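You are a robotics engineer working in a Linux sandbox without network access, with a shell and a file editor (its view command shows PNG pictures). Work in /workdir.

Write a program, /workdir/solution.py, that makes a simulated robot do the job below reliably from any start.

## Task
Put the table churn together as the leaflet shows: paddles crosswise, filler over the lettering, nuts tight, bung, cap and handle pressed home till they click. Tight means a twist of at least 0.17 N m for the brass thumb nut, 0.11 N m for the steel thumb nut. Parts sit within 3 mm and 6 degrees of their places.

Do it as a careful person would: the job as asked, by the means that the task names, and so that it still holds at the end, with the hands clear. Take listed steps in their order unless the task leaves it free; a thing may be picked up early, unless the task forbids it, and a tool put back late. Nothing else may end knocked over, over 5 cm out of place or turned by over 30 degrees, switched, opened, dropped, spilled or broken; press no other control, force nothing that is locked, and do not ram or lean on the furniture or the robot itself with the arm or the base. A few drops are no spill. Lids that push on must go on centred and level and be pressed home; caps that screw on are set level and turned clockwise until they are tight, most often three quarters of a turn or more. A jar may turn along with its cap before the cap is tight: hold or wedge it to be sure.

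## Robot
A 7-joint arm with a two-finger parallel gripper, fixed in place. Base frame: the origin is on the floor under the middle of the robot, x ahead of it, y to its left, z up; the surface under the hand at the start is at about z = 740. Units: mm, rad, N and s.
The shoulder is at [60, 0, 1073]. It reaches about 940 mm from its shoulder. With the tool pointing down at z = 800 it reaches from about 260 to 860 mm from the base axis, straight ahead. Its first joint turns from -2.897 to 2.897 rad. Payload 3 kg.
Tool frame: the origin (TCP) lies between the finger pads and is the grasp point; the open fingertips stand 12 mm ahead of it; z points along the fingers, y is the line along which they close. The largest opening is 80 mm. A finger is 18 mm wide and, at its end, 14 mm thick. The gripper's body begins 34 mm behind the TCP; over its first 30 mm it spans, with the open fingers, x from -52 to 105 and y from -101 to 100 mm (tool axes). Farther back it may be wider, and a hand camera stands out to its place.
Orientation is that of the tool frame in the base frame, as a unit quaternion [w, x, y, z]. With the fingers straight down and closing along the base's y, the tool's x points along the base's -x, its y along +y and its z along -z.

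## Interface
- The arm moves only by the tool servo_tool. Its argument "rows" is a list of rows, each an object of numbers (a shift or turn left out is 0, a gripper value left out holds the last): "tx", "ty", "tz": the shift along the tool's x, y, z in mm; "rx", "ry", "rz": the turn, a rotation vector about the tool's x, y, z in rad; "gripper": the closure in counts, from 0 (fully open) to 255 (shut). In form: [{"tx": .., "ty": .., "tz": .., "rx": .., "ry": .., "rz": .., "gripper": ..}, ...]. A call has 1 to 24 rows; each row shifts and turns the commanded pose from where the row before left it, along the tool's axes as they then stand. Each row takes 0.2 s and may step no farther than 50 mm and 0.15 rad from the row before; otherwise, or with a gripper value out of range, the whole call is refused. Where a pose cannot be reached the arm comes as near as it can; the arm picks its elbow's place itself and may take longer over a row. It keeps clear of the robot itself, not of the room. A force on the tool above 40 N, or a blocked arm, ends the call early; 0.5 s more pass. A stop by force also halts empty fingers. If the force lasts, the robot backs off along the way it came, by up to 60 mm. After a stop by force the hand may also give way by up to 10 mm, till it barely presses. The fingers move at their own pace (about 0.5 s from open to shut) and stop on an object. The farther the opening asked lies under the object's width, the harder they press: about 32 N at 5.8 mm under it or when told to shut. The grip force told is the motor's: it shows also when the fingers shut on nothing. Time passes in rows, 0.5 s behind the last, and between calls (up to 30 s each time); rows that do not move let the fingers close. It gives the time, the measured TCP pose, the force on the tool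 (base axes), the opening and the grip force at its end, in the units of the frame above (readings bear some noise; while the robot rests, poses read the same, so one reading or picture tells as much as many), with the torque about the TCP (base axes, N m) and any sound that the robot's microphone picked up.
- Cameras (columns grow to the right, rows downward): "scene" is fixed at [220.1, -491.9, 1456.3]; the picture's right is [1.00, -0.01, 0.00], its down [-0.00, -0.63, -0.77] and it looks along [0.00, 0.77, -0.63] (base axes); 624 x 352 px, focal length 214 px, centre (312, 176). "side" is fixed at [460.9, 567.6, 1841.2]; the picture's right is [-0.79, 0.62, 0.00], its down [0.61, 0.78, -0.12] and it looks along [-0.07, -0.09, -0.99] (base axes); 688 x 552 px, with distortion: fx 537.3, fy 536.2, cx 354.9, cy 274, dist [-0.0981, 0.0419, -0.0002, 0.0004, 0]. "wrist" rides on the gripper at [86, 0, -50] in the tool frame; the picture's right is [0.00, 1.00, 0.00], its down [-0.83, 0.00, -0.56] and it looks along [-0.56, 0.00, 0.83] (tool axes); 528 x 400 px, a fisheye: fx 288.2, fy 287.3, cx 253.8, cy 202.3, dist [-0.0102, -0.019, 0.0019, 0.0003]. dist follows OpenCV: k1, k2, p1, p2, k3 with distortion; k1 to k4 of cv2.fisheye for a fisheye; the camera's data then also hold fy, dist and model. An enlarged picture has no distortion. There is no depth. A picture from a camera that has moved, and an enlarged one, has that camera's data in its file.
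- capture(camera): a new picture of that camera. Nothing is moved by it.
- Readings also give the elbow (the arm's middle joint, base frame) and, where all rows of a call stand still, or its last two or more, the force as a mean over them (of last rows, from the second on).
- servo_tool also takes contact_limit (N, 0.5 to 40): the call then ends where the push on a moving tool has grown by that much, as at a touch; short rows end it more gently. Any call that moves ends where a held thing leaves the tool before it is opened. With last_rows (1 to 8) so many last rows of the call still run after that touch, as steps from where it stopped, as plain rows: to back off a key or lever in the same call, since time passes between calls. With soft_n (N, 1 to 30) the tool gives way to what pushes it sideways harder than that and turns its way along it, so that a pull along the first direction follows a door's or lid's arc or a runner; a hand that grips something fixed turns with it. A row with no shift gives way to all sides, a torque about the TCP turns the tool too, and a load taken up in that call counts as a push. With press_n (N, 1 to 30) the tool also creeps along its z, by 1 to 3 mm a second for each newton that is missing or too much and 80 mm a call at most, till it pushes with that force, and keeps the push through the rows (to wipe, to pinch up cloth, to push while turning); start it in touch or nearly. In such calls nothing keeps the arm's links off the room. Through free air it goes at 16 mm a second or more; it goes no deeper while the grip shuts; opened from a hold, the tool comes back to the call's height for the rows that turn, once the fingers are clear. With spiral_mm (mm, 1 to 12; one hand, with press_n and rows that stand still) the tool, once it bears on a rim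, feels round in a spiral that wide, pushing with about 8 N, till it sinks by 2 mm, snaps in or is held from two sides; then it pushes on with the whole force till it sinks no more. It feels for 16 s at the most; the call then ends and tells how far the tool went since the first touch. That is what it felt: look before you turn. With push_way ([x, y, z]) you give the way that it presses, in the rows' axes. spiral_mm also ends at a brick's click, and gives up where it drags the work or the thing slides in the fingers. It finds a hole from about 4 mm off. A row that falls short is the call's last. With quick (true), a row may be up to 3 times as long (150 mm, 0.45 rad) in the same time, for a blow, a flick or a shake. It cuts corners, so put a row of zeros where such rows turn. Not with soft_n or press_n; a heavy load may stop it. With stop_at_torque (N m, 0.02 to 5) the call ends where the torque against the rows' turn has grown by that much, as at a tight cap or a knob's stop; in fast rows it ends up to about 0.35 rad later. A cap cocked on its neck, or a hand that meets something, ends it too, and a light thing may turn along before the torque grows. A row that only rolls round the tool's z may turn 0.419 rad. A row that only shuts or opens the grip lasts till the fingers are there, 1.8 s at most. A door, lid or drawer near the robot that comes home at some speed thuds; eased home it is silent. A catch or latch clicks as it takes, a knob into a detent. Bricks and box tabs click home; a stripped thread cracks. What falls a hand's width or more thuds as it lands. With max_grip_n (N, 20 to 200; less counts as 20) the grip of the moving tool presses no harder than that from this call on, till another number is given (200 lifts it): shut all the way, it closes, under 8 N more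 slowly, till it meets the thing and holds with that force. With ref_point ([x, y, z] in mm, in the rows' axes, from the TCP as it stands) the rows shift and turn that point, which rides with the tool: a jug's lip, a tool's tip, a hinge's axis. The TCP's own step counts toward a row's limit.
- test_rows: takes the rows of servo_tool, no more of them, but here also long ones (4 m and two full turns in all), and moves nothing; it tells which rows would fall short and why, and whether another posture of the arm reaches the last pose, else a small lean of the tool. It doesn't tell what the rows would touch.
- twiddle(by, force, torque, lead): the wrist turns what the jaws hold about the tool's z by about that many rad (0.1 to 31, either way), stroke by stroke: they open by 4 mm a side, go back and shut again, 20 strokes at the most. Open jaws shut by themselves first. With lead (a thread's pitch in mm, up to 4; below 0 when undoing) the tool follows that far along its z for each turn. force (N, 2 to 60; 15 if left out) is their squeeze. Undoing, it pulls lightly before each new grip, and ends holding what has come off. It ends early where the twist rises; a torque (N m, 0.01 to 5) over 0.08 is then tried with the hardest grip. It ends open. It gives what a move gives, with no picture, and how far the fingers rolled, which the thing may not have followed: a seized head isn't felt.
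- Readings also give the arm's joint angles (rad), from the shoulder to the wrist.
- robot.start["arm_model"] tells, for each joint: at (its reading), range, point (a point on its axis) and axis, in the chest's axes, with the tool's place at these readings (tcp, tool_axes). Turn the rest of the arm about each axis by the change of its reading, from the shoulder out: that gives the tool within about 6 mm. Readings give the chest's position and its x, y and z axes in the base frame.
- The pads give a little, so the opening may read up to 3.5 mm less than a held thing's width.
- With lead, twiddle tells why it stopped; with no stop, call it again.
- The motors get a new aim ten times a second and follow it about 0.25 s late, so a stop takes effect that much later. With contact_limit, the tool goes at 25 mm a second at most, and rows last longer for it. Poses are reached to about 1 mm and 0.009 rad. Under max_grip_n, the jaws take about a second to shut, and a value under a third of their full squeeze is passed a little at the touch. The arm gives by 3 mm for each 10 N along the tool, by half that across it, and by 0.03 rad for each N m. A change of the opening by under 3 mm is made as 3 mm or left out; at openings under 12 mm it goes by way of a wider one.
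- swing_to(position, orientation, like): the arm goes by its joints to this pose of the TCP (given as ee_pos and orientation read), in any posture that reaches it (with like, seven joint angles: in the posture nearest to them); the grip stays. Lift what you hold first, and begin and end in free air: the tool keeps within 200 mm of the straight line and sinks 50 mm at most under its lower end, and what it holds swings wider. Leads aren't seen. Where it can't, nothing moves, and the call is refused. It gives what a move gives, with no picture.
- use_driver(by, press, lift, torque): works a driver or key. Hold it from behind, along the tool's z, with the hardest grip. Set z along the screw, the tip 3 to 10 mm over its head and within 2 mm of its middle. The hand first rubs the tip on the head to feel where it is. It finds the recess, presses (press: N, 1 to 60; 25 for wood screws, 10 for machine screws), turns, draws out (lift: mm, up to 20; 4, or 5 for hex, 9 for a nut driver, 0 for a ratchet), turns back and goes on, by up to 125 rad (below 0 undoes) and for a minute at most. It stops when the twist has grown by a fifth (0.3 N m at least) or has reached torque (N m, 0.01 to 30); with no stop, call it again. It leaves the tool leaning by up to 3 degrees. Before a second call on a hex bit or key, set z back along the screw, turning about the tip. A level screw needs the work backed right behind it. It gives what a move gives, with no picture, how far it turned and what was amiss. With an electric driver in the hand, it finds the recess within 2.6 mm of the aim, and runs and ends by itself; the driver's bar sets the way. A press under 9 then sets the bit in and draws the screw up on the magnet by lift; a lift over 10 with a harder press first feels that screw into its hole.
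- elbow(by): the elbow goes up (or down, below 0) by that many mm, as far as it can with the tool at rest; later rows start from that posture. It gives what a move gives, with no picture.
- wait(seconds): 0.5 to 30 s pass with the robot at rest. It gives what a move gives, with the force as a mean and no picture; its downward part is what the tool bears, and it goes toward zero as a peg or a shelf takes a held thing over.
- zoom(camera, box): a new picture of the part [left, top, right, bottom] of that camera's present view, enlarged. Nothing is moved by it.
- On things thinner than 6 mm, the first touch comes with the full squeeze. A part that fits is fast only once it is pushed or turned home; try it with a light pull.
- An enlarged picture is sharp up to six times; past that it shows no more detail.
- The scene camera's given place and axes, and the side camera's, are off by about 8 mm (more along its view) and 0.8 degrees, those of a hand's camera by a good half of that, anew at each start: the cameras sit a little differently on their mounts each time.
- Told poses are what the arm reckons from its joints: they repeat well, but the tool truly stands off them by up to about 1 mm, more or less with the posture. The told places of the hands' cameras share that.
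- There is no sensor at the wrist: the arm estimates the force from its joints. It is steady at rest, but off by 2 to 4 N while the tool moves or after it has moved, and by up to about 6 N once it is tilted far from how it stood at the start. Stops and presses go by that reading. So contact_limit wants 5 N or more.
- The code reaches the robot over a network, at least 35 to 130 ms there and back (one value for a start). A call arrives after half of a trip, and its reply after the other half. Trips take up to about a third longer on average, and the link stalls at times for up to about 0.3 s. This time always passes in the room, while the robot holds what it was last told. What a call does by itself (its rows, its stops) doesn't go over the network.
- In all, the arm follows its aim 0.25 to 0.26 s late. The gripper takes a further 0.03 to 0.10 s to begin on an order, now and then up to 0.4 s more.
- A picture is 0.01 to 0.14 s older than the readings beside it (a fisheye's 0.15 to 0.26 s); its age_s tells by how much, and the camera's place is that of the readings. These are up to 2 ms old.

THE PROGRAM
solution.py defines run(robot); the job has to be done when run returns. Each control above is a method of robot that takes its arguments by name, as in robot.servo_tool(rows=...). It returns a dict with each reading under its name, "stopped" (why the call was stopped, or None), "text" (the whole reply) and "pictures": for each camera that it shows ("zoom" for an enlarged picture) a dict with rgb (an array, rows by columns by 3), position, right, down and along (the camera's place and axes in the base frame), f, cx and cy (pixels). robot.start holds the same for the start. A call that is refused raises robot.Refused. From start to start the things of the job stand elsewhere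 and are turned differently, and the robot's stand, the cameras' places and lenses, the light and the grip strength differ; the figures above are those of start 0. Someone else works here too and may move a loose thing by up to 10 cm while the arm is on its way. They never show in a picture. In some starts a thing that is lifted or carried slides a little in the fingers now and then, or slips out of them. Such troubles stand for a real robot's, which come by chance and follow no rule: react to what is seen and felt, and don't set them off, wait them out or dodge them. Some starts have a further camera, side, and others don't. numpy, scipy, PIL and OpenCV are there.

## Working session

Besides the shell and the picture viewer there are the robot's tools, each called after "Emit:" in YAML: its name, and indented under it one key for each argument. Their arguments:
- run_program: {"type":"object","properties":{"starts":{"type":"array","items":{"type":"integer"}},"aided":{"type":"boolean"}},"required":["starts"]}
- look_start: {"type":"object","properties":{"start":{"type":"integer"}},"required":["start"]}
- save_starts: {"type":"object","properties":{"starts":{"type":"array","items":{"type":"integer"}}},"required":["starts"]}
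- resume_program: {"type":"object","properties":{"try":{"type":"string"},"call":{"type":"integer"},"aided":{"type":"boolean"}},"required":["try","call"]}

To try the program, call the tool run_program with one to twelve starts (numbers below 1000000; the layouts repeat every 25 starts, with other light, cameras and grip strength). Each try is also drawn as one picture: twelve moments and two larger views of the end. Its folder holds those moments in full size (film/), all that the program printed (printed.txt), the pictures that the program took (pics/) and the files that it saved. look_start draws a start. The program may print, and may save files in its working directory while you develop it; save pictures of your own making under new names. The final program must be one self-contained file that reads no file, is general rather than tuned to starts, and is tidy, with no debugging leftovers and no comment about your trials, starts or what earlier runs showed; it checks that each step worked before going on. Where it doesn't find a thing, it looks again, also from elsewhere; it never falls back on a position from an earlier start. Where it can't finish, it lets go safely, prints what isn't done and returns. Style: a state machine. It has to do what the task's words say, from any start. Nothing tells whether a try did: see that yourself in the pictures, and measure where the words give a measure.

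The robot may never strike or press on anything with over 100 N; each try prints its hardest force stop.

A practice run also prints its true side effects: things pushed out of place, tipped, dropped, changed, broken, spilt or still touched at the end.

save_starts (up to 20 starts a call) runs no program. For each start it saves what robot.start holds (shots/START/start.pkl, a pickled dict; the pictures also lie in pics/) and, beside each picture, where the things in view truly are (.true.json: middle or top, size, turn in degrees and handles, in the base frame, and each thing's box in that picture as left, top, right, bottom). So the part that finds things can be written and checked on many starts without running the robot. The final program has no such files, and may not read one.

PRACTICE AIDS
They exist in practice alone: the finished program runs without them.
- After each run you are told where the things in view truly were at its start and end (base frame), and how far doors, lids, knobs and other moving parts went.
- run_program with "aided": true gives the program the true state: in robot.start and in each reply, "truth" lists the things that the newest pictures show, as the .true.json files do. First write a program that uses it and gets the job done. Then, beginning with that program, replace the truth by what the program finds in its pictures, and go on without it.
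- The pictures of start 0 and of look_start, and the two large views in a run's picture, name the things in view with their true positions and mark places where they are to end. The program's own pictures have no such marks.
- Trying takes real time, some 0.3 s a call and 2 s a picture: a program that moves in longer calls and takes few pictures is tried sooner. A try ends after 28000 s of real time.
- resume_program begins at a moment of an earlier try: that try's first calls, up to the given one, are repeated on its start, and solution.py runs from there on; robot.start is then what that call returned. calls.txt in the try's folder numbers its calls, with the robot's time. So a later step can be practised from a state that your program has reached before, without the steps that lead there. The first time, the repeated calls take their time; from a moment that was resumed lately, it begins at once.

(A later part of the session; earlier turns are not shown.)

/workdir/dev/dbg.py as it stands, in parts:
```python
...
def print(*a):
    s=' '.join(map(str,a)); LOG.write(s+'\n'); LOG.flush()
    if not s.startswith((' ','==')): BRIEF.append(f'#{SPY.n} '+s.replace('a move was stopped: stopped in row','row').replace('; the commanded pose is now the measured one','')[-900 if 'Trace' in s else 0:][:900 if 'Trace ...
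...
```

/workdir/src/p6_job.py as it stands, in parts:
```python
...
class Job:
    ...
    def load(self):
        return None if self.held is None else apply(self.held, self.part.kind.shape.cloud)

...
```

View /workdir/dev/m.png

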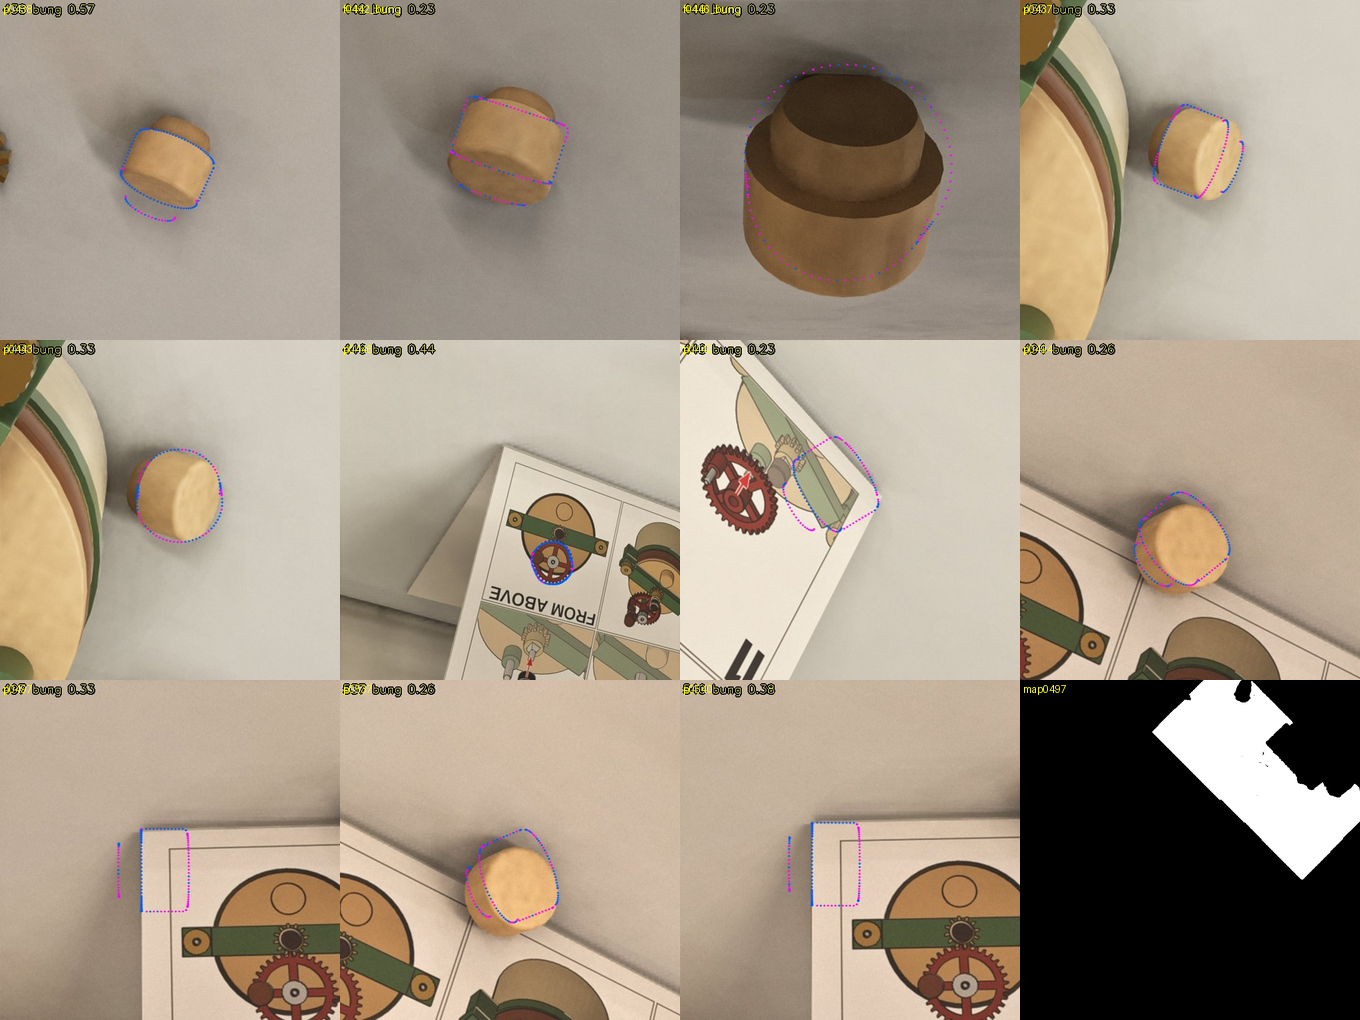

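```bash
cd /workdir; python3 - <<'E'
import pickle,glob,collections
S=collections.defaultdict(set)
for r in sorted(glob.glob('runs/02[5-9]_*')+glob.glob('runs/03*')):
    try: L=pickle.load(open(r+'/log.pkl','rb'))
    except Exception: continue
    for n,v in L['views'].items():
        for t in v['truth']:
            if t['centre'][2]<775 and t.get('tilt',0)>4 and v.get('load') is None and t['centre'][2]>700: S[t['name']].add((r[5:].replace('_start','s'),round(t['tilt']/2)*2,t['centre'][2]))
for k,v in S.items():
    if k=='crank handle': print(k,collections.Counter((a[1],a[2]) for a in v))
    else: print(k,sorted(v))
E
for s in 42 43 47; do echo "=== $s"; sed -n '/dropped from/,$p' runs/036_start$s/log.txt | grep -vE "servo_tool  \[|wait|swing_to|== recover|lid 0|proud|held True|== secure|== mount|contact_limit" | cut -c1-170 | head -44; done
```

```text
crank handle Counter({(84, 750.0): 64})
brass thumb nut [('026s3', 180, 747.0), ('029s2', 90, 752.0), ('029s2', 180, 747.0), ('031s4', 90, 752.0), ('031s5', 90, 751.0), ('034s30', 90, 752.0)]
churn paddle [('031s0', 90, 752.0)]
churn spindle [('031s1', 92, 747.0), ('031s1', 98, 754.0), ('031s11', 100, 758.0), ('031s3', 92, 747.0), ('031s4', 92, 747.0), ('031s5', 92, 747.0)]
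filler bung [('031s5', 92, 754.0), ('036s41', 56, 754.0), ('036s42', 92, 754.0), ('036s43', 92, 754.0), ('036s44', 56, 754.0), ('036s46', 56, 754.0), ('036s47', 92, 754.0), ('036s47', 180, 752.0)]
churn pinion [('031s5', 90, 751.0), ('036s42', 90, 751.0), ('036s47', 90, 751.0)]
=== 42
   dropped from [565. 189. 821.] lean 0.08
bung: DROP
   #585 servo_tool   p=[564.1, 188.5, 921.2] F=[1.4, 1.7, 0.6] M=[0.11, 0.13, 0.08] w=80.1 {'hardest press of base, trunk or arm so far': '44 N'} 
== survey [bung] call 585 t=1451 wall=1576
   #587 servo_tool   p=[563.9, 189.1, 1090.6] F=[1.8, 2.0, 1.8] M=[-0.12, 0.34, -0.08] w=80.1 {'hardest press of base, trunk or arm so far': '44 N'} 
   #589 servo_tool   p=[436.3, -424.6, 1089.1] F=[1.3, 4.0, 2.0] M=[-0.37, 0.31, 0.23] w=80.1 {'hardest press of base, trunk or arm so far': '44 N'} 
   #590 servo_tool   p=[435.9, -424.1, 1046.3] F=[2.3, 2.4, 1.4] M=[-0.33, 0.43, 0.34] w=80.1 {'hardest press of base, trunk or arm so far': '44 N'} 
   #592 servo_tool   p=[600.4, -171.1, 1044.4] F=[1.6, 1.0, 1.6] M=[-0.08, 0.23, -0.3] w=80.1 {'hardest press of base, trunk or arm so far': '44 N'} 
   #594 servo_tool   p=[611.9, 131.1, 1046.0] F=[1.7, 0.4, 2.4] M=[0.14, 0.11, -0.16] w=80.1 {'hardest press of base, trunk or arm so far': '44 N'} 
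   #596 servo_tool   p=[465.7, 395.7, 1046.8] F=[4.3, 1.5, 1.8] M=[0.04, 0.16, -0.43] w=80.1 {'hardest press of base, trunk or arm so far': '44 N'} 
   #598 servo_tool   p=[204.4, 548.6, 1045.7] F=[1.7, 3.2, 3.1] M=[0.06, 0.09, -0.28] w=80.1 {'hardest press of base, trunk or arm so far': '44 N'} 
   #600 servo_tool   p=[-98.6, 545.2, 1045.4] F=[2.2, 1.7, 1.7] M=[0.14, 0.15, -0.15] w=80.1 {'hardest press of base, trunk or arm so far': '44 N'} 
   #603 servo_tool   p=[7.8, 754.9, 1046.0] F=[1.6, 2.2, 2.6] M=[-0.01, 0.14, -0.27] w=80.1 {'hardest press of base, trunk or arm so far': '44 N'} 
   #605 servo_tool   p=[305.5, 715.4, 1046.1] F=[1.3, 0.4, 2.0] M=[0.02, 0.18, -0.14] w=80.1 {'hardest press of base, trunk or arm so far': '44 N'} 
   #607 servo_tool   p=[564.5, 562.7, 1047.2] F=[1.2, 2.0, 2.2] M=[0.0, 0.03, -0.27] w=80.1 {'hardest press of base, trunk or arm so far': '44 N'} 
   #609 servo_tool   p=[743.7, 322.4, 1046.2] F=[2.8, 3.5, 1.6] M=[-0.21, 0.32, -0.34] w=80.1 {'hardest press of base, trunk or arm so far': '44 N'} 
   #611 servo_tool   p=[816.1, 30.3, 1047.7] F=[-0.7, 1.3, 2.1] M=[-0.05, -0.03, 0.02] w=80.1 {'hardest press of base, trunk or arm so far': '44 N'} 
   #613 servo_tool   p=[514.3, 367.9, 1046.9] F=[2.9, 3.1, 2.3] M=[0.09, 0.18, -0.32] w=80.1 {'hardest press of base, trunk or arm so far': '44 N'} 
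   #614 servo_tool   p=[515.3, 367.4, 996.7] F=[2.2, 1.9, 4.0] M=[0.02, 0.28, -0.14] w=80.1 {'hardest press of base, trunk or arm so far': '44 N'} 
   #616 servo_tool   p=[640.7, 512.4, 996.3] F=[1.8, -0.5, 0.9] M=[0.32, 0.26, 0.17] w=80.1 {'hardest press of base, trunk or arm so far': '44 N'} 
   #617 servo_tool   p=[641.2, 513.1, 969.9] F=[1.6, 0.8, 1.2] M=[-0.06, 0.22, 0.22] w=80.1 {'hardest press of base, trunk or arm so far': '44 N'} 
   #619 servo_tool   p=[830.8, 237.7, 967.3] F=[2.7, 1.7, 1.7] M=[-0.12, 0.51, 0.03] w=80.1 {'hardest press of base, trunk or arm so far': '44 N'} 
   #621 servo_tool   p=[828.4, 237.1, 1036.7] F=[2.5, 1.4, 2.7] M=[-0.16, 0.36, 0.06] w=80.1 {'hardest press of base, trunk or arm so far': '44 N'} 
   #622 servo_tool   p=[513.7, 98.2, 1036.4] F=[2.4, 2.0, 0.8] M=[-0.08, 0.27, 0.02] w=80.1 {'hardest press of base, trunk or arm so far': '44 N'} 
   patch#618 A=1392 [620. 706.] ('spindle holder', 126) [-0.07  0.14 -0.21] bung=0.28/t1.7 0.4s
   patch#620 A=1244 [894. 423.] ('churn pinion', 221) [0.01 0.02 0.04] bung=0.24/t1.5 0.4s
   patch#623 A=1232 [543. 143.] ('filler bung', 3) [ 0.19  0.28 -0.25] bung=0.66/t1.6 0.4s
== restage [bung] call 623 t=1520 wall=1633
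   #625 servo_tool   p=[548.9, 166.3, 1036.6] F=[2.7, 1.0, 0.4] M=[-0.17, 0.25, -0.19] w=38.5 {'hardest press of base, trunk or arm so far': '44 N'} 
   #626 servo_tool   p=[549.0, 166.9, 961.9] F=[1.3, 1.7, 2.9] M=[-0.23, 0.14, 0.23] w=38.5 {'hardest press of base, trunk or arm so far': '44 N'} 
   #628 servo_tool   p=[535.4, 122.9, 962.2] F=[3.3, 1.6, 1.7] M=[-0.03, 0.43, 0.32] w=38.5 {'hardest press of base, trunk or arm so far': '44 N'} 
   #629 servo_tool   p=[535.7, 124.0, 802.5] F=[3.5, 1.5, 1.2] M=[0.11, 0.44, 0.42] w=38.5 {'hardest press of base, trunk or arm so far': '44 N'} 
   fit#627 bung 0.52 [549.06 152.76 754.79] yaw -113.6 tilt 92.0 (0.3s)
   #631 servo_tool   p=[536.0, 123.1, 782.5] F=[2.9, -0.1, 1.7] M=[0.1, 0.44, 0.41] w=38.5 {'hardest press of base, trunk or arm so far': '44 N'} 
   #632 servo_tool   p=[541.9, 136.8, 761.5] F=[3.9, 0.9, 2.1] M=[-0.02, 0.49, 0.43] w=38.5 {'hardest press of base, trunk or arm so far': '44 N'} 
   #635 servo_tool   p=[542.5, 137.7, 931.2] F=[2.0, 0.3, 1.6] M=[-0.17, 0.21, 0.17] w=27.6 {'hardest press of base, trunk or arm so far': '44 N'} 
   #636 servo_tool   p=[406.5, 494.8, 931.1] F=[4.0, 2.5, 1.6] M=[-0.04, 0.21, -0.68] w=27.6 {'hardest press of base, trunk or arm so far': '44 N'} 
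   #637 servo_tool   p=[407.4, 494.6, 786.6] F=[2.5, 2.7, 2.0] M=[-0.19, 0.08, -0.35] w=27.6 {'hardest press of base, trunk or arm so far': '44 N'} 
   fit#638 bung 0.80 [410.24 487.36 770.7 ] yaw -68.7 tilt 0.8 (0.1s)
   #639 servo_tool   p=[405.9, 495.8, 764.2] F=[3.3, 3.0, 3.2] M=[-0.04, 0.29, -0.58] w=27.6 {'hardest press of base, trunk or arm so far': '44 N'} 
   #641 servo_tool   p=[406.1, 494.7, 756.6] F=[1.6, 2.3, 2.4] M=[-0.03, 0.13, -0.5] w=27.6 {'hardest press of base, trunk or arm so far': '44 N'} 
   #643 servo_tool   p=[398.9, 513.9, 771.4] F=[2.4, 2.5, -0.6] M=[-0.28, 0.02, -0.52] w=37.4 {'hardest press of base, trunk or arm so far': '44 N'} 
   #644 servo_tool   p=[398.9, 513.7, 801.6] F=[0.2, 2.2, 0.9] M=[-0.17, 0.26, -0.4] w=37.4 {'hardest press of base, trunk or arm so far': '44 N'} 
== pick [bung] call 644 t=1566 wall=1673
=== 43
   dropped from [533. 572. 889.] lean 0.02
bung: DROP
== survey [bung] call 451 t=1114 wall=1242
   patch#486 A=1584 [556. 420.] ('filler bung', 14) [ 0.22  0.33 -0.37] bung=0.50/t1.6 0.4s
== shift_churn [bung] call 486 t=1178 wall=1288
== restage [bung] call 502 t=1227 wall=1363
   fit#506 bung 0.49 [529.7  415.68 753.19] yaw 17.6 tilt 91.5 (0.2s)
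   fit#518 bung 0.78 [331.85 535.12 771.18] yaw -51.4 tilt 0.5 (0.1s)
== pick [bung] call 524 t=1271 wall=1401
   fit#528 bung 0.67 [331.89 534.35 739.64] yaw -51.4 tilt 0.0 (0.1s)
   fit#538 bung 0.72 [445.16 309.13 870.64] yaw -80.9 tilt 0.3 (0.1s)
== check [bung] call 547 t=1312 wall=1465
   fit#553 bung 0.56 [421.31 327.9  839.47] yaw -80.9 tilt 0.3 (0.2s)
   check bung [ 0.48  0.25 -0.13] yaw -0.0 tilt 0.3
== pick [pinion] call 555 t=1326 wall=1475
   fit#559 pinion 0.65 [280.18 430.7  739.86] yaw 20.7 tilt 0.0 (0.2s)
   fit#559 pinion 0.61 [280.17 430.72 739.83] yaw -9.4 tilt 0.0 (0.1s)
   fit#559 pinion 0.61 [280.15 430.74 739.8 ] yaw 50.6 tilt 0.0 (0.0s)
   dropped from [280. 431. 927.] lean -0.02
pinion: DROP
== survey [pinion] call 569 t=1355 wall=1495
   patch#605 A=852 [222. 510.] ('churn pinion', 1) [ 0.24  0.61 -0.53] pinion=0.56/t0.0 1.4s
== pick [pinion] call 605 t=1417 wall=1542
   fit#611 pinion 0.66 [223.22 508.04 739.94] yaw 20.9 tilt 0.0 (0.2s)
   fit#611 pinion 0.62 [223.22 508.04 739.94] yaw -9.1 tilt 0.0 (0.1s)
   fit#611 pinion 0.62 [223.22 508.04 739.94] yaw 50.9 tilt 0.0 (0.0s)
   fit#621 pinion 0.65 [460.99 333.4  918.11] yaw -37.0 tilt 0.3 (0.1s)
   fit#619 spindle 0.71 [442.44 357.39 747.81] yaw -36.4 tilt 0.2 (1.0s)
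== check [pinion] call 630 t=1468 wall=1597
   fit#636 pinion 0.70 [442.93 358.42 861.85] yaw -36.3 tilt 0.2 (0.5s)
   check pinion [0.13 0.94 0.47] yaw 0.1 tilt 0.3
== restage [cap] call 638 t=1482 wall=1609
   fit#643 cap 0.68 [474.14 253.22 740.01] yaw 0.0 tilt 0.0 (0.1s)
   fit#651 cap 0.55 [658.91  29.77 771.61] yaw -44.7 tilt 0.8 (0.1s)
== pick [cap] call 657 t=1521 wall=1644
   fit#661 cap 0.69 [658.7   29.37 740.55] yaw -44.8 tilt 0.0 (0.1s)
   dropped from [659.  28. 936.] lean 0.15
cap: DROP
== survey [cap] call 671 t=1545 wall=1664
   patch#704 A=1108 [593. 607.] ('spindle holder', 179) [ 0.56  0.05 -1.2 ] cap=0.28/t1.6 0.4s
   patch#706 A=1036 [864. 313.] ('crank wheel', 272) [ 0.23  0.47 -0.42] cap=0.41/t1.5 0.4s
== shift_churn [cap] call 706 t=1605 wall=1714
cap: there is no way to take the part and mount it
== survey [cap] call 712 t=1618 wall=1727
=== 47
   dropped from [609. 130. 896.] lean -0.25
bung: DROP
== survey [bung] call 460 t=1095 wall=1251
   patch#492 A=1124 [781. 218.] ('filler bung', 3) [ 0.19  0.31 -0.24] bung=0.64/t3.1 0.4s
== restage [bung] call 492 t=1149 wall=1292
   fit#496 bung 0.64 [782.43 215.   763.2 ] yaw 171.9 tilt 180.0 (0.1s)
   fit#509 bung 0.70 [308.66 524.91 783.71] yaw 66.9 tilt 90.2 (0.1s)
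== restage [bung] call 515 t=1204 wall=1337
   fit#520 bung 0.51 [306.84 526.52 756.44] yaw 67.0 tilt 90.8 (0.2s)
   fit#531 bung 0.78 [295.06 529.95 768.99] yaw 67.0 tilt 0.1 (0.1s)
== pick [bung] call 537 t=1245 wall=1369
   fit#540 bung 0.74 [296.79 528.79 738.58] yaw 67.1 tilt 0.0 (0.1s)
   fit#550 bung 0.73 [620.93 323.92 869.62] yaw 118.4 tilt 0.7 (0.1s)
== check [bung] call 558 t=1282 wall=1422
   fit#564 bung 0.61 [599.25 304.14 838.57] yaw 118.7 tilt 0.8 (0.2s)
   check bung [ 0.1  -0.37 -0.66] yaw -0.0 tilt 0.8
== restage [pinion] call 567 t=1302 wall=1437
   fit#572 pinion 0.71 [395.01 781.96 738.55] yaw 67.9 tilt 0.0 (0.2s)
   fit#572 pinion 0.66 [395.04 782.11 738.45] yaw 37.8 tilt 0.0 (0.1s)
   fit#572 pinion 0.66 [395.04 782.13 738.44] yaw 97.8 tilt 0.0 (0.0s)
   fit#578 pinion 0.73 [303.95 547.89 771.15] yaw 113.2 tilt 0.3 (0.1s)
== pick [pinion] call 584 t=1337 wall=1467
   fit#588 pinion 0.66 [304.91 548.12 738.97] yaw 112.5 tilt 0.0 (0.2s)
   fit#588 pinion 0.63 [304.93 548.27 738.8 ] yaw 82.5 tilt 0.0 (0.1s)
   fit#588 pinion 0.64 [304.93 548.28 738.79] yaw 142.5 tilt 0.0 (0.0s)
   dropped from [305. 547. 918.] lean -0.36
pinion: DROP
== survey [pinion] call 598 t=1362 wall=1487
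   patch#634 A=1064 [337. 792.] ('churn pinion', 3) [ 0.24  0.64 -0.6 ] pinion=0.60/t1.6 1.5s
== restage [pinion] call 634 t=1425 wall=1534
   fit#638 pinion 0.36 [336.2  783.33 749.9 ] yaw 112.9 tilt 90.4 (0.2s)
   fit#638 pinion 0.31 [336.21 783.45 749.75] yaw 82.6 tilt 90.4 (0.1s)
   fit#638 pinion 0.32 [336.3  783.61 749.49] yaw 142.9 tilt 90.2 (0.0s)
pinion: the part is not where it was seen
== survey [pinion] call 644 t=1447 wall=1549
   patch#674 A=1100 [337. 792.] ('churn pinion', 3) [ 0.25  0.64 -0.54] pinion=0.59/t1.6 1.5s
== restage [pinion] call 674 t=1503 wall=1593
   fit#678 pinion 0.37 [336.04 783.52 750.12] yaw 112.8 tilt 90.1 (0.2s)
   fit#678 pinion 0.31 [336.22 783.95 749.48] yaw 83.5 tilt 89.8 (0.1s)
   fit#678 pinion 0.33 [336.12 783.84 749.67] yaw 142.7 tilt 90.1 (0.0s)
pinion: the part is not where it was seen
== survey [pinion] call 684 t=1525 wall=1608
   patch#719 A=1068 [336. 792.] ('churn pinion', 4) [ 0.25  0.67 -0.66] pinion=0.58/t1.6 1.6s
== restage [pinion] call 719 t=1593 wall=1662
```

```bash
cd /workdir; grep -l "hardest press" runs/0*/log.txt; grep -n -m1 -B22 "hardest press" runs/036_start42/log.txt | cut -c1-260; grep -o "so far': '[0-9]* N" runs/036_start42/log.txt | uniq -c; grep -nE "^[a-z]|^== shift" runs/036_start42/log.txt | cut -c1-140 | head -30
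```

```text
runs/036_start42/log.txt
69-   fit#193 paddle 0.74 [383.6  503.81 740.23] yaw 51.5 tilt 0.0 (0.2s)
70-   #196 servo_tool  [255] p=[384.0, 503.7, 761.9] F=[0.8, 1.4, 3.4] M=[-0.14, 0.23, 0.25] w=22.6  
71-== mount [second paddle] call 197 t=430 wall=427
72-   fit#202 paddle 0.71 [614.74 362.29 917.17] yaw 48.4 tilt 0.4 (0.1s)
73-   held True [  0.25  -0.23 -22.23] yaw 0.3 tilt 0.2 rot [-0.003  0.001  0.001] moved [-0.33 -0.48  0.55]
74-   fit#200 crock 0.66 [592.47 382.55 739.97] yaw -41.5 tilt 0.1 (0.3s)
75-   fit#200 spindle 0.57 [592.63 383.15 747.94] yaw -41.4 tilt 0.5 (3.7s)
76-   proud [-0.4 -0.2 -0.7]
77-   #211 servo_tool  [150] p=[591.8, 382.3, 870.0] F=[1.1, 2.2, 3.4] M=[-0.22, 0.23, 0.32] w=32.5  
78-== secure [second paddle] call 212 t=465 wall=473
79-== check [second paddle] call 212 t=465 wall=473
80-   fit#215 crock 0.69 [592.49 383.28 740.47] yaw -41.6 tilt 0.0 (0.2s)
81-   fit#217 spindle 0.64 [591.95 383.04 748.27] yaw -41.2 tilt 0.2 (3.7s)
82-   fit#217 paddle 0.71 [591.71 383.54 808.86] yaw 48.5 tilt 0.8 (0.3s)
83-   check paddle [0.3  0.73 1.09] yaw -0.2 tilt 0.6
84-   fit#221 spindle 0.67 [591.9  382.69 747.87] yaw -41.3 tilt 0.1 (3.9s)
85-   fit#221 paddle 0.59 [591.76 383.46 771.24] yaw 138.9 tilt 0.3 (0.3s)
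86-   check paddle [ 0.65 -0.44  1.87] yaw 0.2 tilt 0.4
87-== restage [lid] call 223 t=485 wall=500
88-   #224 servo_tool  [201] p=[607.2, 374.1, 1005.3] F=[1.8, 0.8, 3.9] M=[0.08, 0.34, -0.03] w=16.6  
89-   fit#229 lid 0.64 [843.09 311.55 739.29] yaw -32.9 tilt 0.0 (0.2s)
90-   #231 servo_tool   p=[870.3, 349.7, 791.1] F=[0.4, -1.0, 3.0] M=[0.19, 0.08, -0.06] w=16.6 {'the forearm leant on something, up to 27 N': ''} 
91:   #232 servo_tool   p=[870.5, 349.8, 789.1] F=[2.6, 0.2, 1.7] M=[0.15, 0.36, 0.14] w=16.6 {'the forearm leant on something, up to 44 N': '', 'hardest press of base, trunk or arm so far': '44 N'} stopped in row 4: the arm was blocked (forearm on something o
    676 so far': '44 N
92:lid: a move was stopped: stopped in row 4: the arm was blocked (forearm on something outside); the commanded pose is now the measured one
118:== shift_churn [lid] call 267 t=576 wall=573
292:second brass nut: the part has slipped out of the fingers
442:bung: DROP
546:pinion: DROP
580:== shift_churn [pinion] call 731 t=1735 wall=1837
606:pinion: the part is not where it was seen
641:== shift_churn [pinion] call 799 t=1887 wall=1991
645:pinion: there is no way to take the part and mount it
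682:== shift_churn [pinion] call 849 t=1993 wall=2079
686:pinion: there is no way to take the part and mount it
729:pinion: the part is not where it was seen
763:== shift_churn [pinion] call 945 t=2192 wall=2241
768:pinion: there is no way to take the part and mount it
802:== shift_churn [pinion] call 992 t=2289 wall=2321
806:pinion: there is no way to take the part and mount it
838:== shift_churn [pinion] call 1036 t=2379 wall=2398
842:pinion: there is no way to take the part and mount it
874:== shift_churn [pinion] call 1081 t=2467 wall=2469
878:pinion: there is no way to take the part and mount it
914:== shift_churn [pinion] call 1132 t=2568 wall=2546
918:pinion: there is no way to take the part and mount it
960:pinion: the part is not where it was seen
```

```bash
cd /workdir; ls; ls src dev runs | head -150; wc -l src/*
```

```text
chk.py
dev
mont.py
pics
runs
shots
solution.py
src
start0
summ.py
dev:
base0.py
build.py
cheat.py
corr5.npy
corr5_bak.npy
dbg.py
drift.py
drop.py
e1.py
e2.py
e3.py
e4.py
e5.py
e6.py
e7.py
e8.py
e9.py
ed.py
falls.py
hd.py
jam.py
lay.py
lean.py
lib.py
libold.py
lint.py
m.png
m1.py
m10.py
m11.py
m2.py
m3.py
m4.py
m5.py
m6.py
m7.py
m8.py
m9.py
meas_lib.py
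mount0.npy
mount_009_start0.npy
mount_009_start8.npy
o1.txt
o2.txt
plan.py
post.npy
qs.py
real.py
realold.py
runs.txt
src_bak1
src_bak2
src_bak3
src_bak4
src_bak5
t1.py
t2.py
t3.py
t4.py
t5.py
t_cap.py
t_dry.py
t_hop.py
t_lean.py
t_post.py
t_post2.py
t_post3.py
t_sp.py
t_sp2.py
t_st.py
tu1.py
tu2.py
tune.py
views.py
w1.py
w2.py
x1.py
x2.py
x3.py
x4.py
x5.py
x6.py

runs:
003_start0
004_start0
005_start0
006_start0
007_start0
008_start0
009_start0
009_start8
010_start0
011_start0
012_start0
013_start0
014_start0
015_start0
016_start0
017_start0
018_start0
019_start0
020_start0
021_start0
022_start0
023_start0
024_start0
025_start1
025_start2
025_start3
025_start4
025_start5
025_start6
026_start3
026_start4
026_start6
027_start10
027_start11
027_start12
027_start13
027_start14
027_start15
027_start16
027_start7
027_start8
027_start9
028_start10
028_start15
028_start2
028_start7
028_start8
028_start9
029_start10
029_start17
029_start18
029_start19
029_start2
029_start8
030_start18
030_start20
030_start21
030_start22
030_start23
030_start8
031_start0
031_start1
031_start11
031_start3
031_start4
   109 src/p0_base.py
   299 src/p1_shapes.py
   198 src/p2_vision.py
   285 src/p3_arm.py
   129 src/p4_parts.py
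   146 src/p5_table.py
   948 src/p6_job.py
  2114 total
```

```bash
cd /workdir; cat src/p0_base.py src/p3_arm.py
```

```text
"""Puts the table churn together in the leaflet's order, with the wrist camera as the only eye.

Every part has an edge model that is fitted to enlarged pictures: on the table, in the hand and
on the churn.  A state machine takes each part through find, pick, mount, secure and check.
Units are mm, rad, N and s.  A pose is a 4 x 4 matrix; a part's z axis points up when it is mounted.
"""
import copy
from contextlib import suppress
from dataclasses import dataclass
from enum import Enum, auto
from functools import lru_cache
from itertools import islice, product

import cv2
import numpy as np
from scipy.ndimage import gaussian_filter1d
from scipy.optimize import linear_sum_assignment
from scipy.spatial import cKDTree
from scipy.spatial.transform import Rotation

TABLE = 740.0
X, Y, Z = np.eye(3)
QUARTER = np.pi / 2


class Trouble(Exception):
    """A step didn't go as planned."""


# ---------------------------------------------------------------- poses

def rotation(vector):
    return cv2.Rodrigues(np.asarray(vector, float))[0]


def rotation_vector(axes):
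    return cv2.Rodrigues(np.ascontiguousarray(axes))[0].ravel()


def squared_up(axes):
    """The nearest true rotation."""
    u, _, vt = np.linalg.svd(np.asarray(axes, float))
    return u @ vt


def pose(place=(0, 0, 0), axes=np.eye(3)):
    result = np.eye(4)
    result[:3, :3], result[:3, 3] = axes, place
    return result


def rigid(frame):
    """The frame without the rounding errors that long chains of products pile up."""
    return pose(frame[:3, 3], squared_up(frame[:3, :3]))


def turn(axis, angle):
    return pose(axes=rotation(axis * angle))


def standing(place, yaw):
    return pose(place, rotation(Z * yaw))


def inverse(frame):
    return pose(-frame[:3, 3] @ frame[:3, :3], frame[:3, :3].T)


def apply(frame, points):
    return np.asarray(points, float) @ frame[:3, :3].T + frame[:3, 3]


def shifted(frame, shift):
    return pose(frame[:3, 3] + shift, frame[:3, :3])


def spun(frame, angle):
    """The frame turned about the vertical through its origin."""
    return pose(frame[:3, 3], rotation(Z * angle) @ frame[:3, :3])


def yaw_of(frame):
    return np.arctan2(frame[1, 0] - frame[0, 1], frame[0, 0] + frame[1, 1])


def tilt_of(frame):
    return np.arccos(np.clip(frame[2, 2], -1, 1))


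def wrapped(angle, period=2 * np.pi):
    return (angle + period / 2) % period - period / 2


def unit(vector):
    return vector / (np.linalg.norm(vector, axis=-1, keepdims=True) + 1e-12)


def heading(angle):
    return np.array([np.cos(angle), np.sin(angle), 0.0])


def around(count, span=2 * np.pi):
    return np.arange(count) * span / count


def spaced(low, high, pitch):
    return np.linspace(low, high, int(np.ceil(abs(high - low) / pitch)) + 1)


# ---------------------------------------------------------------- the arm

SHOULDER = np.array([60.0, 0.0, 1073.0])
UPPER_ARM, FOREARM, FULL_STRETCH, EASY_STRETCH = 326.6, 392.8, 712.0, 700.0
TWIST_RANGE = (-2.0, 3.57)
DOWN = turn(Y, np.pi)
OPEN, TIPS, NUT_PLAY = 80.0, 12.0, 10.0
SINKING = 10.0      # mm a row: slow enough for a force stop to be gentle
UPPER_HAND = (Block((20, 94), (-18, 18), (-90, -45)), Block((94, 107), (-18, 18), (-90, -60)),
              Block((-52, -20), (-50, 50), (-100, -45)), Block((-62, 62), (-104, 104), (-150, -100)))


def bearing(point):
    return np.arctan2(point[1] - SHOULDER[1], point[0] - SHOULDER[0])


def distance_out(point):
    return np.hypot(point[0] - SHOULDER[0], point[1] - SHOULDER[1])


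def place_at(angle, distance, z=TABLE):
    return SHOULDER * (1, 1, 0) + distance * heading(angle) + z * Z


def pointing_down(place, yaw, lean=0.0):
    """A tool pose; at yaw = bearing the camera is on the robot's side, and a lean lowers it."""
    return standing(place, yaw) @ turn(Y, -lean) @ DOWN


def arm_points(tool):
    """Flange, wrist and elbow with the elbow up, and the way along which the forearm turns."""
    along = tool[:3, 2]
    flange = tool[:3, 3] - 207 * along
    out = heading(bearing(flange))
    wrist = flange - 88 * unit(np.cross(along, np.cross(Z, out)))
    span = np.linalg.norm(wrist - SHOULDER)
    slope = np.arcsin((wrist[2] - SHOULDER[2]) / span)
    slope -= np.arccos(min(1, (span ** 2 + FOREARM ** 2 - UPPER_ARM ** 2) / (2 * span * FOREARM)))
    elbow = wrist - FOREARM * (np.cos(slope) * out + np.sin(slope) * Z)
    return flange, wrist, elbow, np.cos(slope - 0.21) * out + np.sin(slope - 0.21) * Z


def stretch(tool):
    return np.linalg.norm(arm_points(tool)[1] - SHOULDER)


def to_polar(tool):
    """Bearing, distance, height, twist about the vertical and the two tilts of a tool pose."""
    place = tool[:3, 3]
    axes = (turn(Z, -bearing(place)) @ tool @ DOWN)[:3, :3]
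    tilt = unit(np.cross(Z, axes[:, 2])) * tilt_of(axes)
    twist = wrapped(yaw_of(rotation(-tilt) @ axes) - np.mean(TWIST_RANGE)) + np.mean(TWIST_RANGE)
    return np.array([bearing(place), distance_out(place), place[2], twist, *tilt[:2]])


def from_polar(polar):
    angle, distance, z, twist, *tilt = polar
    return standing(place_at(angle, distance, z), angle) @ pose(axes=rotation([*tilt, 0])) @ turn(Z, twist) @ DOWN


def wrist_angles(tool):
    """The wrist's bend, as a sine that is 0 where it is straight, and how much of its roll is left either way."""
    flange, _, _, forearm = arm_points(tool)
    side, hinge, twist = heading(bearing(flange) + QUARTER), np.cross(forearm, tool[:3, 2]), to_polar(tool)[3]
    bend = hinge @ side
    hinge += max(0, 0.05 - bend) * side
    roll = twist + wrapped(np.arctan2(-tool[:3, 0] @ hinge, tool[:3, 1] @ hinge) - twist)
    return bend, min(min(roll, twist) - TWIST_RANGE[0], TWIST_RANGE[1] - max(roll, twist))


def in_reach(tool, limit=FULL_STRETCH, least=(-0.35, 0.0)):
    """Whether the arm takes that pose within that stretch and with at least those wrist angles."""
    return 270 < stretch(tool) <= limit and all(np.greater(wrist_angles(tool), least))


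def drawn_in(tool, limit):
    """The pose moved toward the shoulder's axis as far as the arm is too short for it."""
    for _ in range(3):
        tool = shifted(tool, -max(stretch(tool) - limit, 0) * heading(bearing(tool[:3, 3])))
    return tool


def arc(start, goal, limit):
    """The way round the shoulder from start to goal."""
    a, b = to_polar(start), to_polar(goal)
    b[0] = a[0] + wrapped(b[0] - a[0])
    return lambda share: drawn_in(from_polar(a + share * (b - a)), limit)


def straight(start, goal):
    swing = rotation_vector(start[:3, :3].T @ goal[:3, :3])
    return lambda share: pose(start[:3, 3] + share * (goal[:3, 3] - start[:3, 3]), start[:3, :3] @ rotation(share * swing))


def gap(a, b):
    """Distance and angle between two poses."""
    return np.linalg.norm(a[:3, 3] - b[:3, 3]), np.linalg.norm(rotation_vector(a[:3, :3].T @ b[:3, :3]))


def rows_through(poses):
    steps = [inverse(a) @ b for a, b in zip(poses, poses[1:])]
    return [dict(zip(('tx', 'ty', 'tz', 'rx', 'ry', 'rz'), map(float, (*s[:3, 3], *rotation_vector(s[:3, :3])))))
            for s in steps]


def grip_row(opening):
    return {'gripper': round(255 * (1 - min(opening, OPEN) / OPEN))}


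@lru_cache(maxsize=None)
def hand_boxes(opening):
    return np.array([(b.x, b.y, b.z) for b in (*hand_shape(opening).solids, *UPPER_HAND)], float)


def height_over_table(tool, opening):
    return tool[2, 3] + (hand_boxes(round(opening)) * tool[2, :3, None]).min(2).sum(1).min() - TABLE


def clearance(tool, opening, cloud, load=None):
    """The least distance of hand, wrist and load from the obstacle points and the table, up to 22 mm."""
    boxes, least = hand_boxes(round(opening)), height_over_table(tool, opening) + 1
    if load is not None:
        boxes = np.concatenate([boxes, [np.c_[load.min(0), load.max(0)]]])
        least = min(least, apply(tool, load)[:, 2].min() - TABLE)
    local = apply(inverse(tool), cloud)
    for axis, low, high in zip(range(3), boxes[..., 0].min(0), boxes[..., 1].max(0)):
        local = local[abs(local[:, axis] - (low + high) / 2) < (high - low) / 2 + 22]
    outside = np.maximum(np.maximum(boxes[..., 0] - local[:, None], local[:, None] - boxes[..., 1]), 0)
    least = min(least, np.sqrt((outside ** 2).sum(2).min(initial=22 ** 2)))
    joints = [tool[:3, 3] - 150 * tool[:3, 2], *arm_points(tool)[:3]] if least > 0 else []
    for a, b, radius in zip(joints, joints[1:], (55, 65, 75)):
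        high = cloud[cloud[:, 2] > min(a[2], b[2]) - radius - 22] - a
        share = np.clip(high @ (b - a) / ((b - a) @ (b - a)), 0, 1)[:, None]
        least = min(least, np.linalg.norm(high - share * (b - a), axis=1).min(initial=1e3) - radius)
    return least


class Arm:
    """Moves the robot and takes its pictures."""

    def __init__(self, robot):
        self.robot, self.clicks = robot, 0
        self.lens = robot.start['pictures']['wrist']
        self._note(robot.start)
        self.told_mount = inverse(self.tool) @ self._camera(self.lens)
        if 'arm_model' in robot.start:
            axes = squared_up(np.array(robot.start['arm_model']['tool_axes']) @ robot.start['chest axes']).T
            self.told_mount = inverse(pose(self.tool[:3, 3], axes)) @ self._camera(self.lens)
        self.mount = self.told_mount.copy()

    @staticmethod
    def _camera(picture):
        return pose(picture['position'], squared_up([picture['right'], picture['down'], picture['along']]).T)

    def _note(self, reply):
        w, x, y, z = reply['orientation']
        self.reply, self.tool = reply, pose(reply['ee_pos'], Rotation.from_quat([x, y, z, w]).as_matrix())
        self.opening = reply['grip_width']
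        self.clicks += 'snap' in str(reply.get('heard')) or 'click' in str(reply.get('heard'))

    def call(self, control, **arguments):
        try:
            self._note(getattr(self.robot, control)(**arguments))
        except self.robot.Refused as refusal:
            raise Trouble(f'{control} was refused: {refusal}') from refusal
        if 'left the tool' in str(self.reply['stopped']):
            raise Trouble('the part has slipped out of the fingers')
        return self.reply

    def grip(self, opening):
        self.call('servo_tool', rows=[grip_row(opening), {}])

    def spin(self, start, angle, width):
        """One stroke on a free-running nut of that width: open, back to the start, shut and turn clockwise."""
        count, back = int(np.ceil(angle / 0.4)), yaw_of(inverse(self.tool) @ start)
        rows = [grip_row(width + NUT_PLAY)] + [{'rz': float(back / count)}] * count + rows_through([self.tool @ turn(Z, back), start])
        rows += [{}, grip_row(0)] + [{'rz': float(angle / count)}] * count + [{}]
        if stopped := self.call('servo_tool', rows=rows)['stopped']:
            raise Trouble(f'the nut was not turned: {stopped}')
        if abs(self.opening - width) > 3:
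            raise Trouble('the nut is not between the fingers')

    def follow(self, path, speed=42.0, rest=1):
        """Runs along a path in free air, easing in and out and sinking slowly; speed is in mm a row."""
        shares = np.linspace(0, 1, 17)
        poses = [path(share) for share in shares]
        steps = [(*gap(a, b), a[2, 3] - b[2, 3]) for a, b in zip(poses, poses[1:])]
        costs = np.r_[0, np.cumsum(np.divide(steps, (speed, 0.13, SINKING)).max(1) + 1e-6)]
        calls = int(np.ceil(costs[-1] / 17))
        paces = np.r_[0, 0.25, 0.6, np.ones(max(0, int(np.ceil(costs[-1] / calls - 1.7)))), 0.6, 0.25]
        for index in range(calls):
            marks = np.interp((index + paces.cumsum() / paces.sum()) / calls * costs[-1], costs, shares)
            stopped = self.call('servo_tool', rows=rows_through([path(mark) for mark in marks]) + [{}] * rest)['stopped']
            if stopped:
                raise Trouble(f'a move was stopped: {stopped}')

    def move(self, goal, speed=20.0, rest=3):
        """Goes straight to the goal; after a full rest it has to be there."""
        for _ in range(2):
            self.follow(straight(self.tool, goal), speed, rest)
            if rest < 3 or max(np.divide(gap(self.tool, goal), (3.5, 0.035))) < 1:
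                return
        raise Trouble('the arm fell short of its goal')

    def rise(self, height):
        """Goes slowly straight up, out from among the parts."""
        self.move(shifted(self.tool, height * Z), speed=10, rest=0)

    def lift_elbow(self):
        if abs(self.reply['joint angles'][2]) > 0.6:
            self.call('elbow', by=60.0)

    def unwind(self):
        """Rises high over the table and goes by the joints into the plain posture with the elbow up, if there is a way."""
        angle = bearing(self.tool[:3, 3])
        goal = pointing_down(place_at(angle, 570, 1090), angle + 0.8)
        self.move(drawn_in(shifted(self.tool, max(0, goal[2, 3] - self.tool[2, 3]) * Z), FULL_STRETCH), speed=30, rest=1)
        x, y, z, w = Rotation.from_matrix(goal[:3, :3]).as_quat().tolist()
        with suppress(Trouble):
            self.call('swing_to', position=goal[:3, 3].tolist(), orientation=[w, x, y, z],
                      like=[float(angle), 0.3, 0.0, 1.9, 0.0, 1.0, -0.8])

    def hop(self, goal, cloud, load):
        """Goes up, across and down, no higher than the obstacles ask, and tells whether it got there."""
        limit = max(EASY_STRETCH, min(stretch(self.tool), 718), stretch(goal))
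        for height in max(self.tool[2, 3], goal[2, 3]) + np.arange(0, 320, 20):
            a, b = (shifted(end, (height - end[2, 3]) * Z) for end in (self.tool, goal))
            across = arc(a, b, limit)
            count = int(max(np.divide(gap(a, b), (14, 0.12)))) + 2
            if all(clearance(across(share), self.opening, cloud, load) > 12 for share in np.linspace(0, 1, count)):
                break
        for end in (across(0), across(1)):
            if max(np.divide(gap(self.tool, end), (2, 0.02))) > 1 and gap(end, goal)[0] > 8:
                self.follow(arc(self.tool, end, limit))
                self.lift_elbow()
                if gap(self.tool, end)[0] > 60:
                    return False
        self.follow(arc(self.tool, goal, limit + 1), rest=3)
        self.lift_elbow()
        return max(np.divide(gap(self.tool, goal), (15, 0.08))) < 1

    def travel(self, goal, cloud, load=None):
        """Goes over the obstacles to the goal; where the joints are wound up, it unwinds them first."""
        joints = self.reply['joint angles']
        if abs(joints[2]) > 1.2 or abs(joints[4]) > 1.7 or not self.hop(goal, cloud, load):
            self.unwind()
            if not self.hop(goal, cloud, load):
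                raise Trouble('the arm does not get there')

    def feel(self, goal, limit=7.0, step=1.0):
        """Creeps toward the goal and tells whether it touched something on the way."""
        count = max(1, int(np.ceil(max(np.divide(gap(self.tool, goal), (step, 0.02))))))
        path = straight(self.tool, goal)
        rows = rows_through([path(share) for share in np.linspace(0, 1, count + 1)])
        for end in range((count - 1) % 24 + 1, count + 1, 24):
            if self.call('servo_tool', rows=rows[max(0, end - 24):end], contact_limit=limit)['stopped']:
                return True
        return False

    def push(self):
        """Pushes straight down, harder each time, till a click has been heard."""
        for force in (14.0, 20.0, 26.0, 32.0):
            if not self.clicks:
                depth = 9 + 0.6 * force
                self.feel(shifted(self.tool, -depth * Z), force, depth / 23)

    def viewpoint(self, target, distance, yaw, slant):
        """The tool pose that looks at the target from that far, slanted so much from the vertical."""
        tool = pointing_down(target, yaw, slant - tilt_of(self.mount))
        return shifted(tool, target - apply(tool @ self.mount, distance * Z))

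    def look(self, points=None, load=None):
        """An enlarged picture that takes in the points, or the widest one; a load is a shape and its pose in the hand."""
        frame, size, middle = np.array(self.lens['rgb'].shape[1::-1]), 380.0, np.array([self.lens['cx'], self.lens['cy']])
        if points is not None:
            seen = apply(inverse(self.tool @ self.mount), points)
            off_axis = np.arctan2(np.linalg.norm(seen[:, :2], axis=1), seen[:, 2])
            pixels = np.clip(middle + self.lens['f'] * off_axis[:, None] * unit(seen[:, :2]), 0, frame)
            size, middle = np.clip(np.ptp(pixels, axis=0).max(), 88, size), (pixels.min(0) + pixels.max(0)) / 2
        corner = np.clip(middle - size / 2, 0, frame - size)
        picture = self.robot.zoom(camera='wrist', box=[float(v) for v in (*corner, *(corner + size))])['pictures']['zoom']
        self.tool = pose(self.tool[:3, 3], (self._camera(picture) @ inverse(self.told_mount))[:3, :3])
        return View(picture, self.tool, self.opening, self.mount, load)
```

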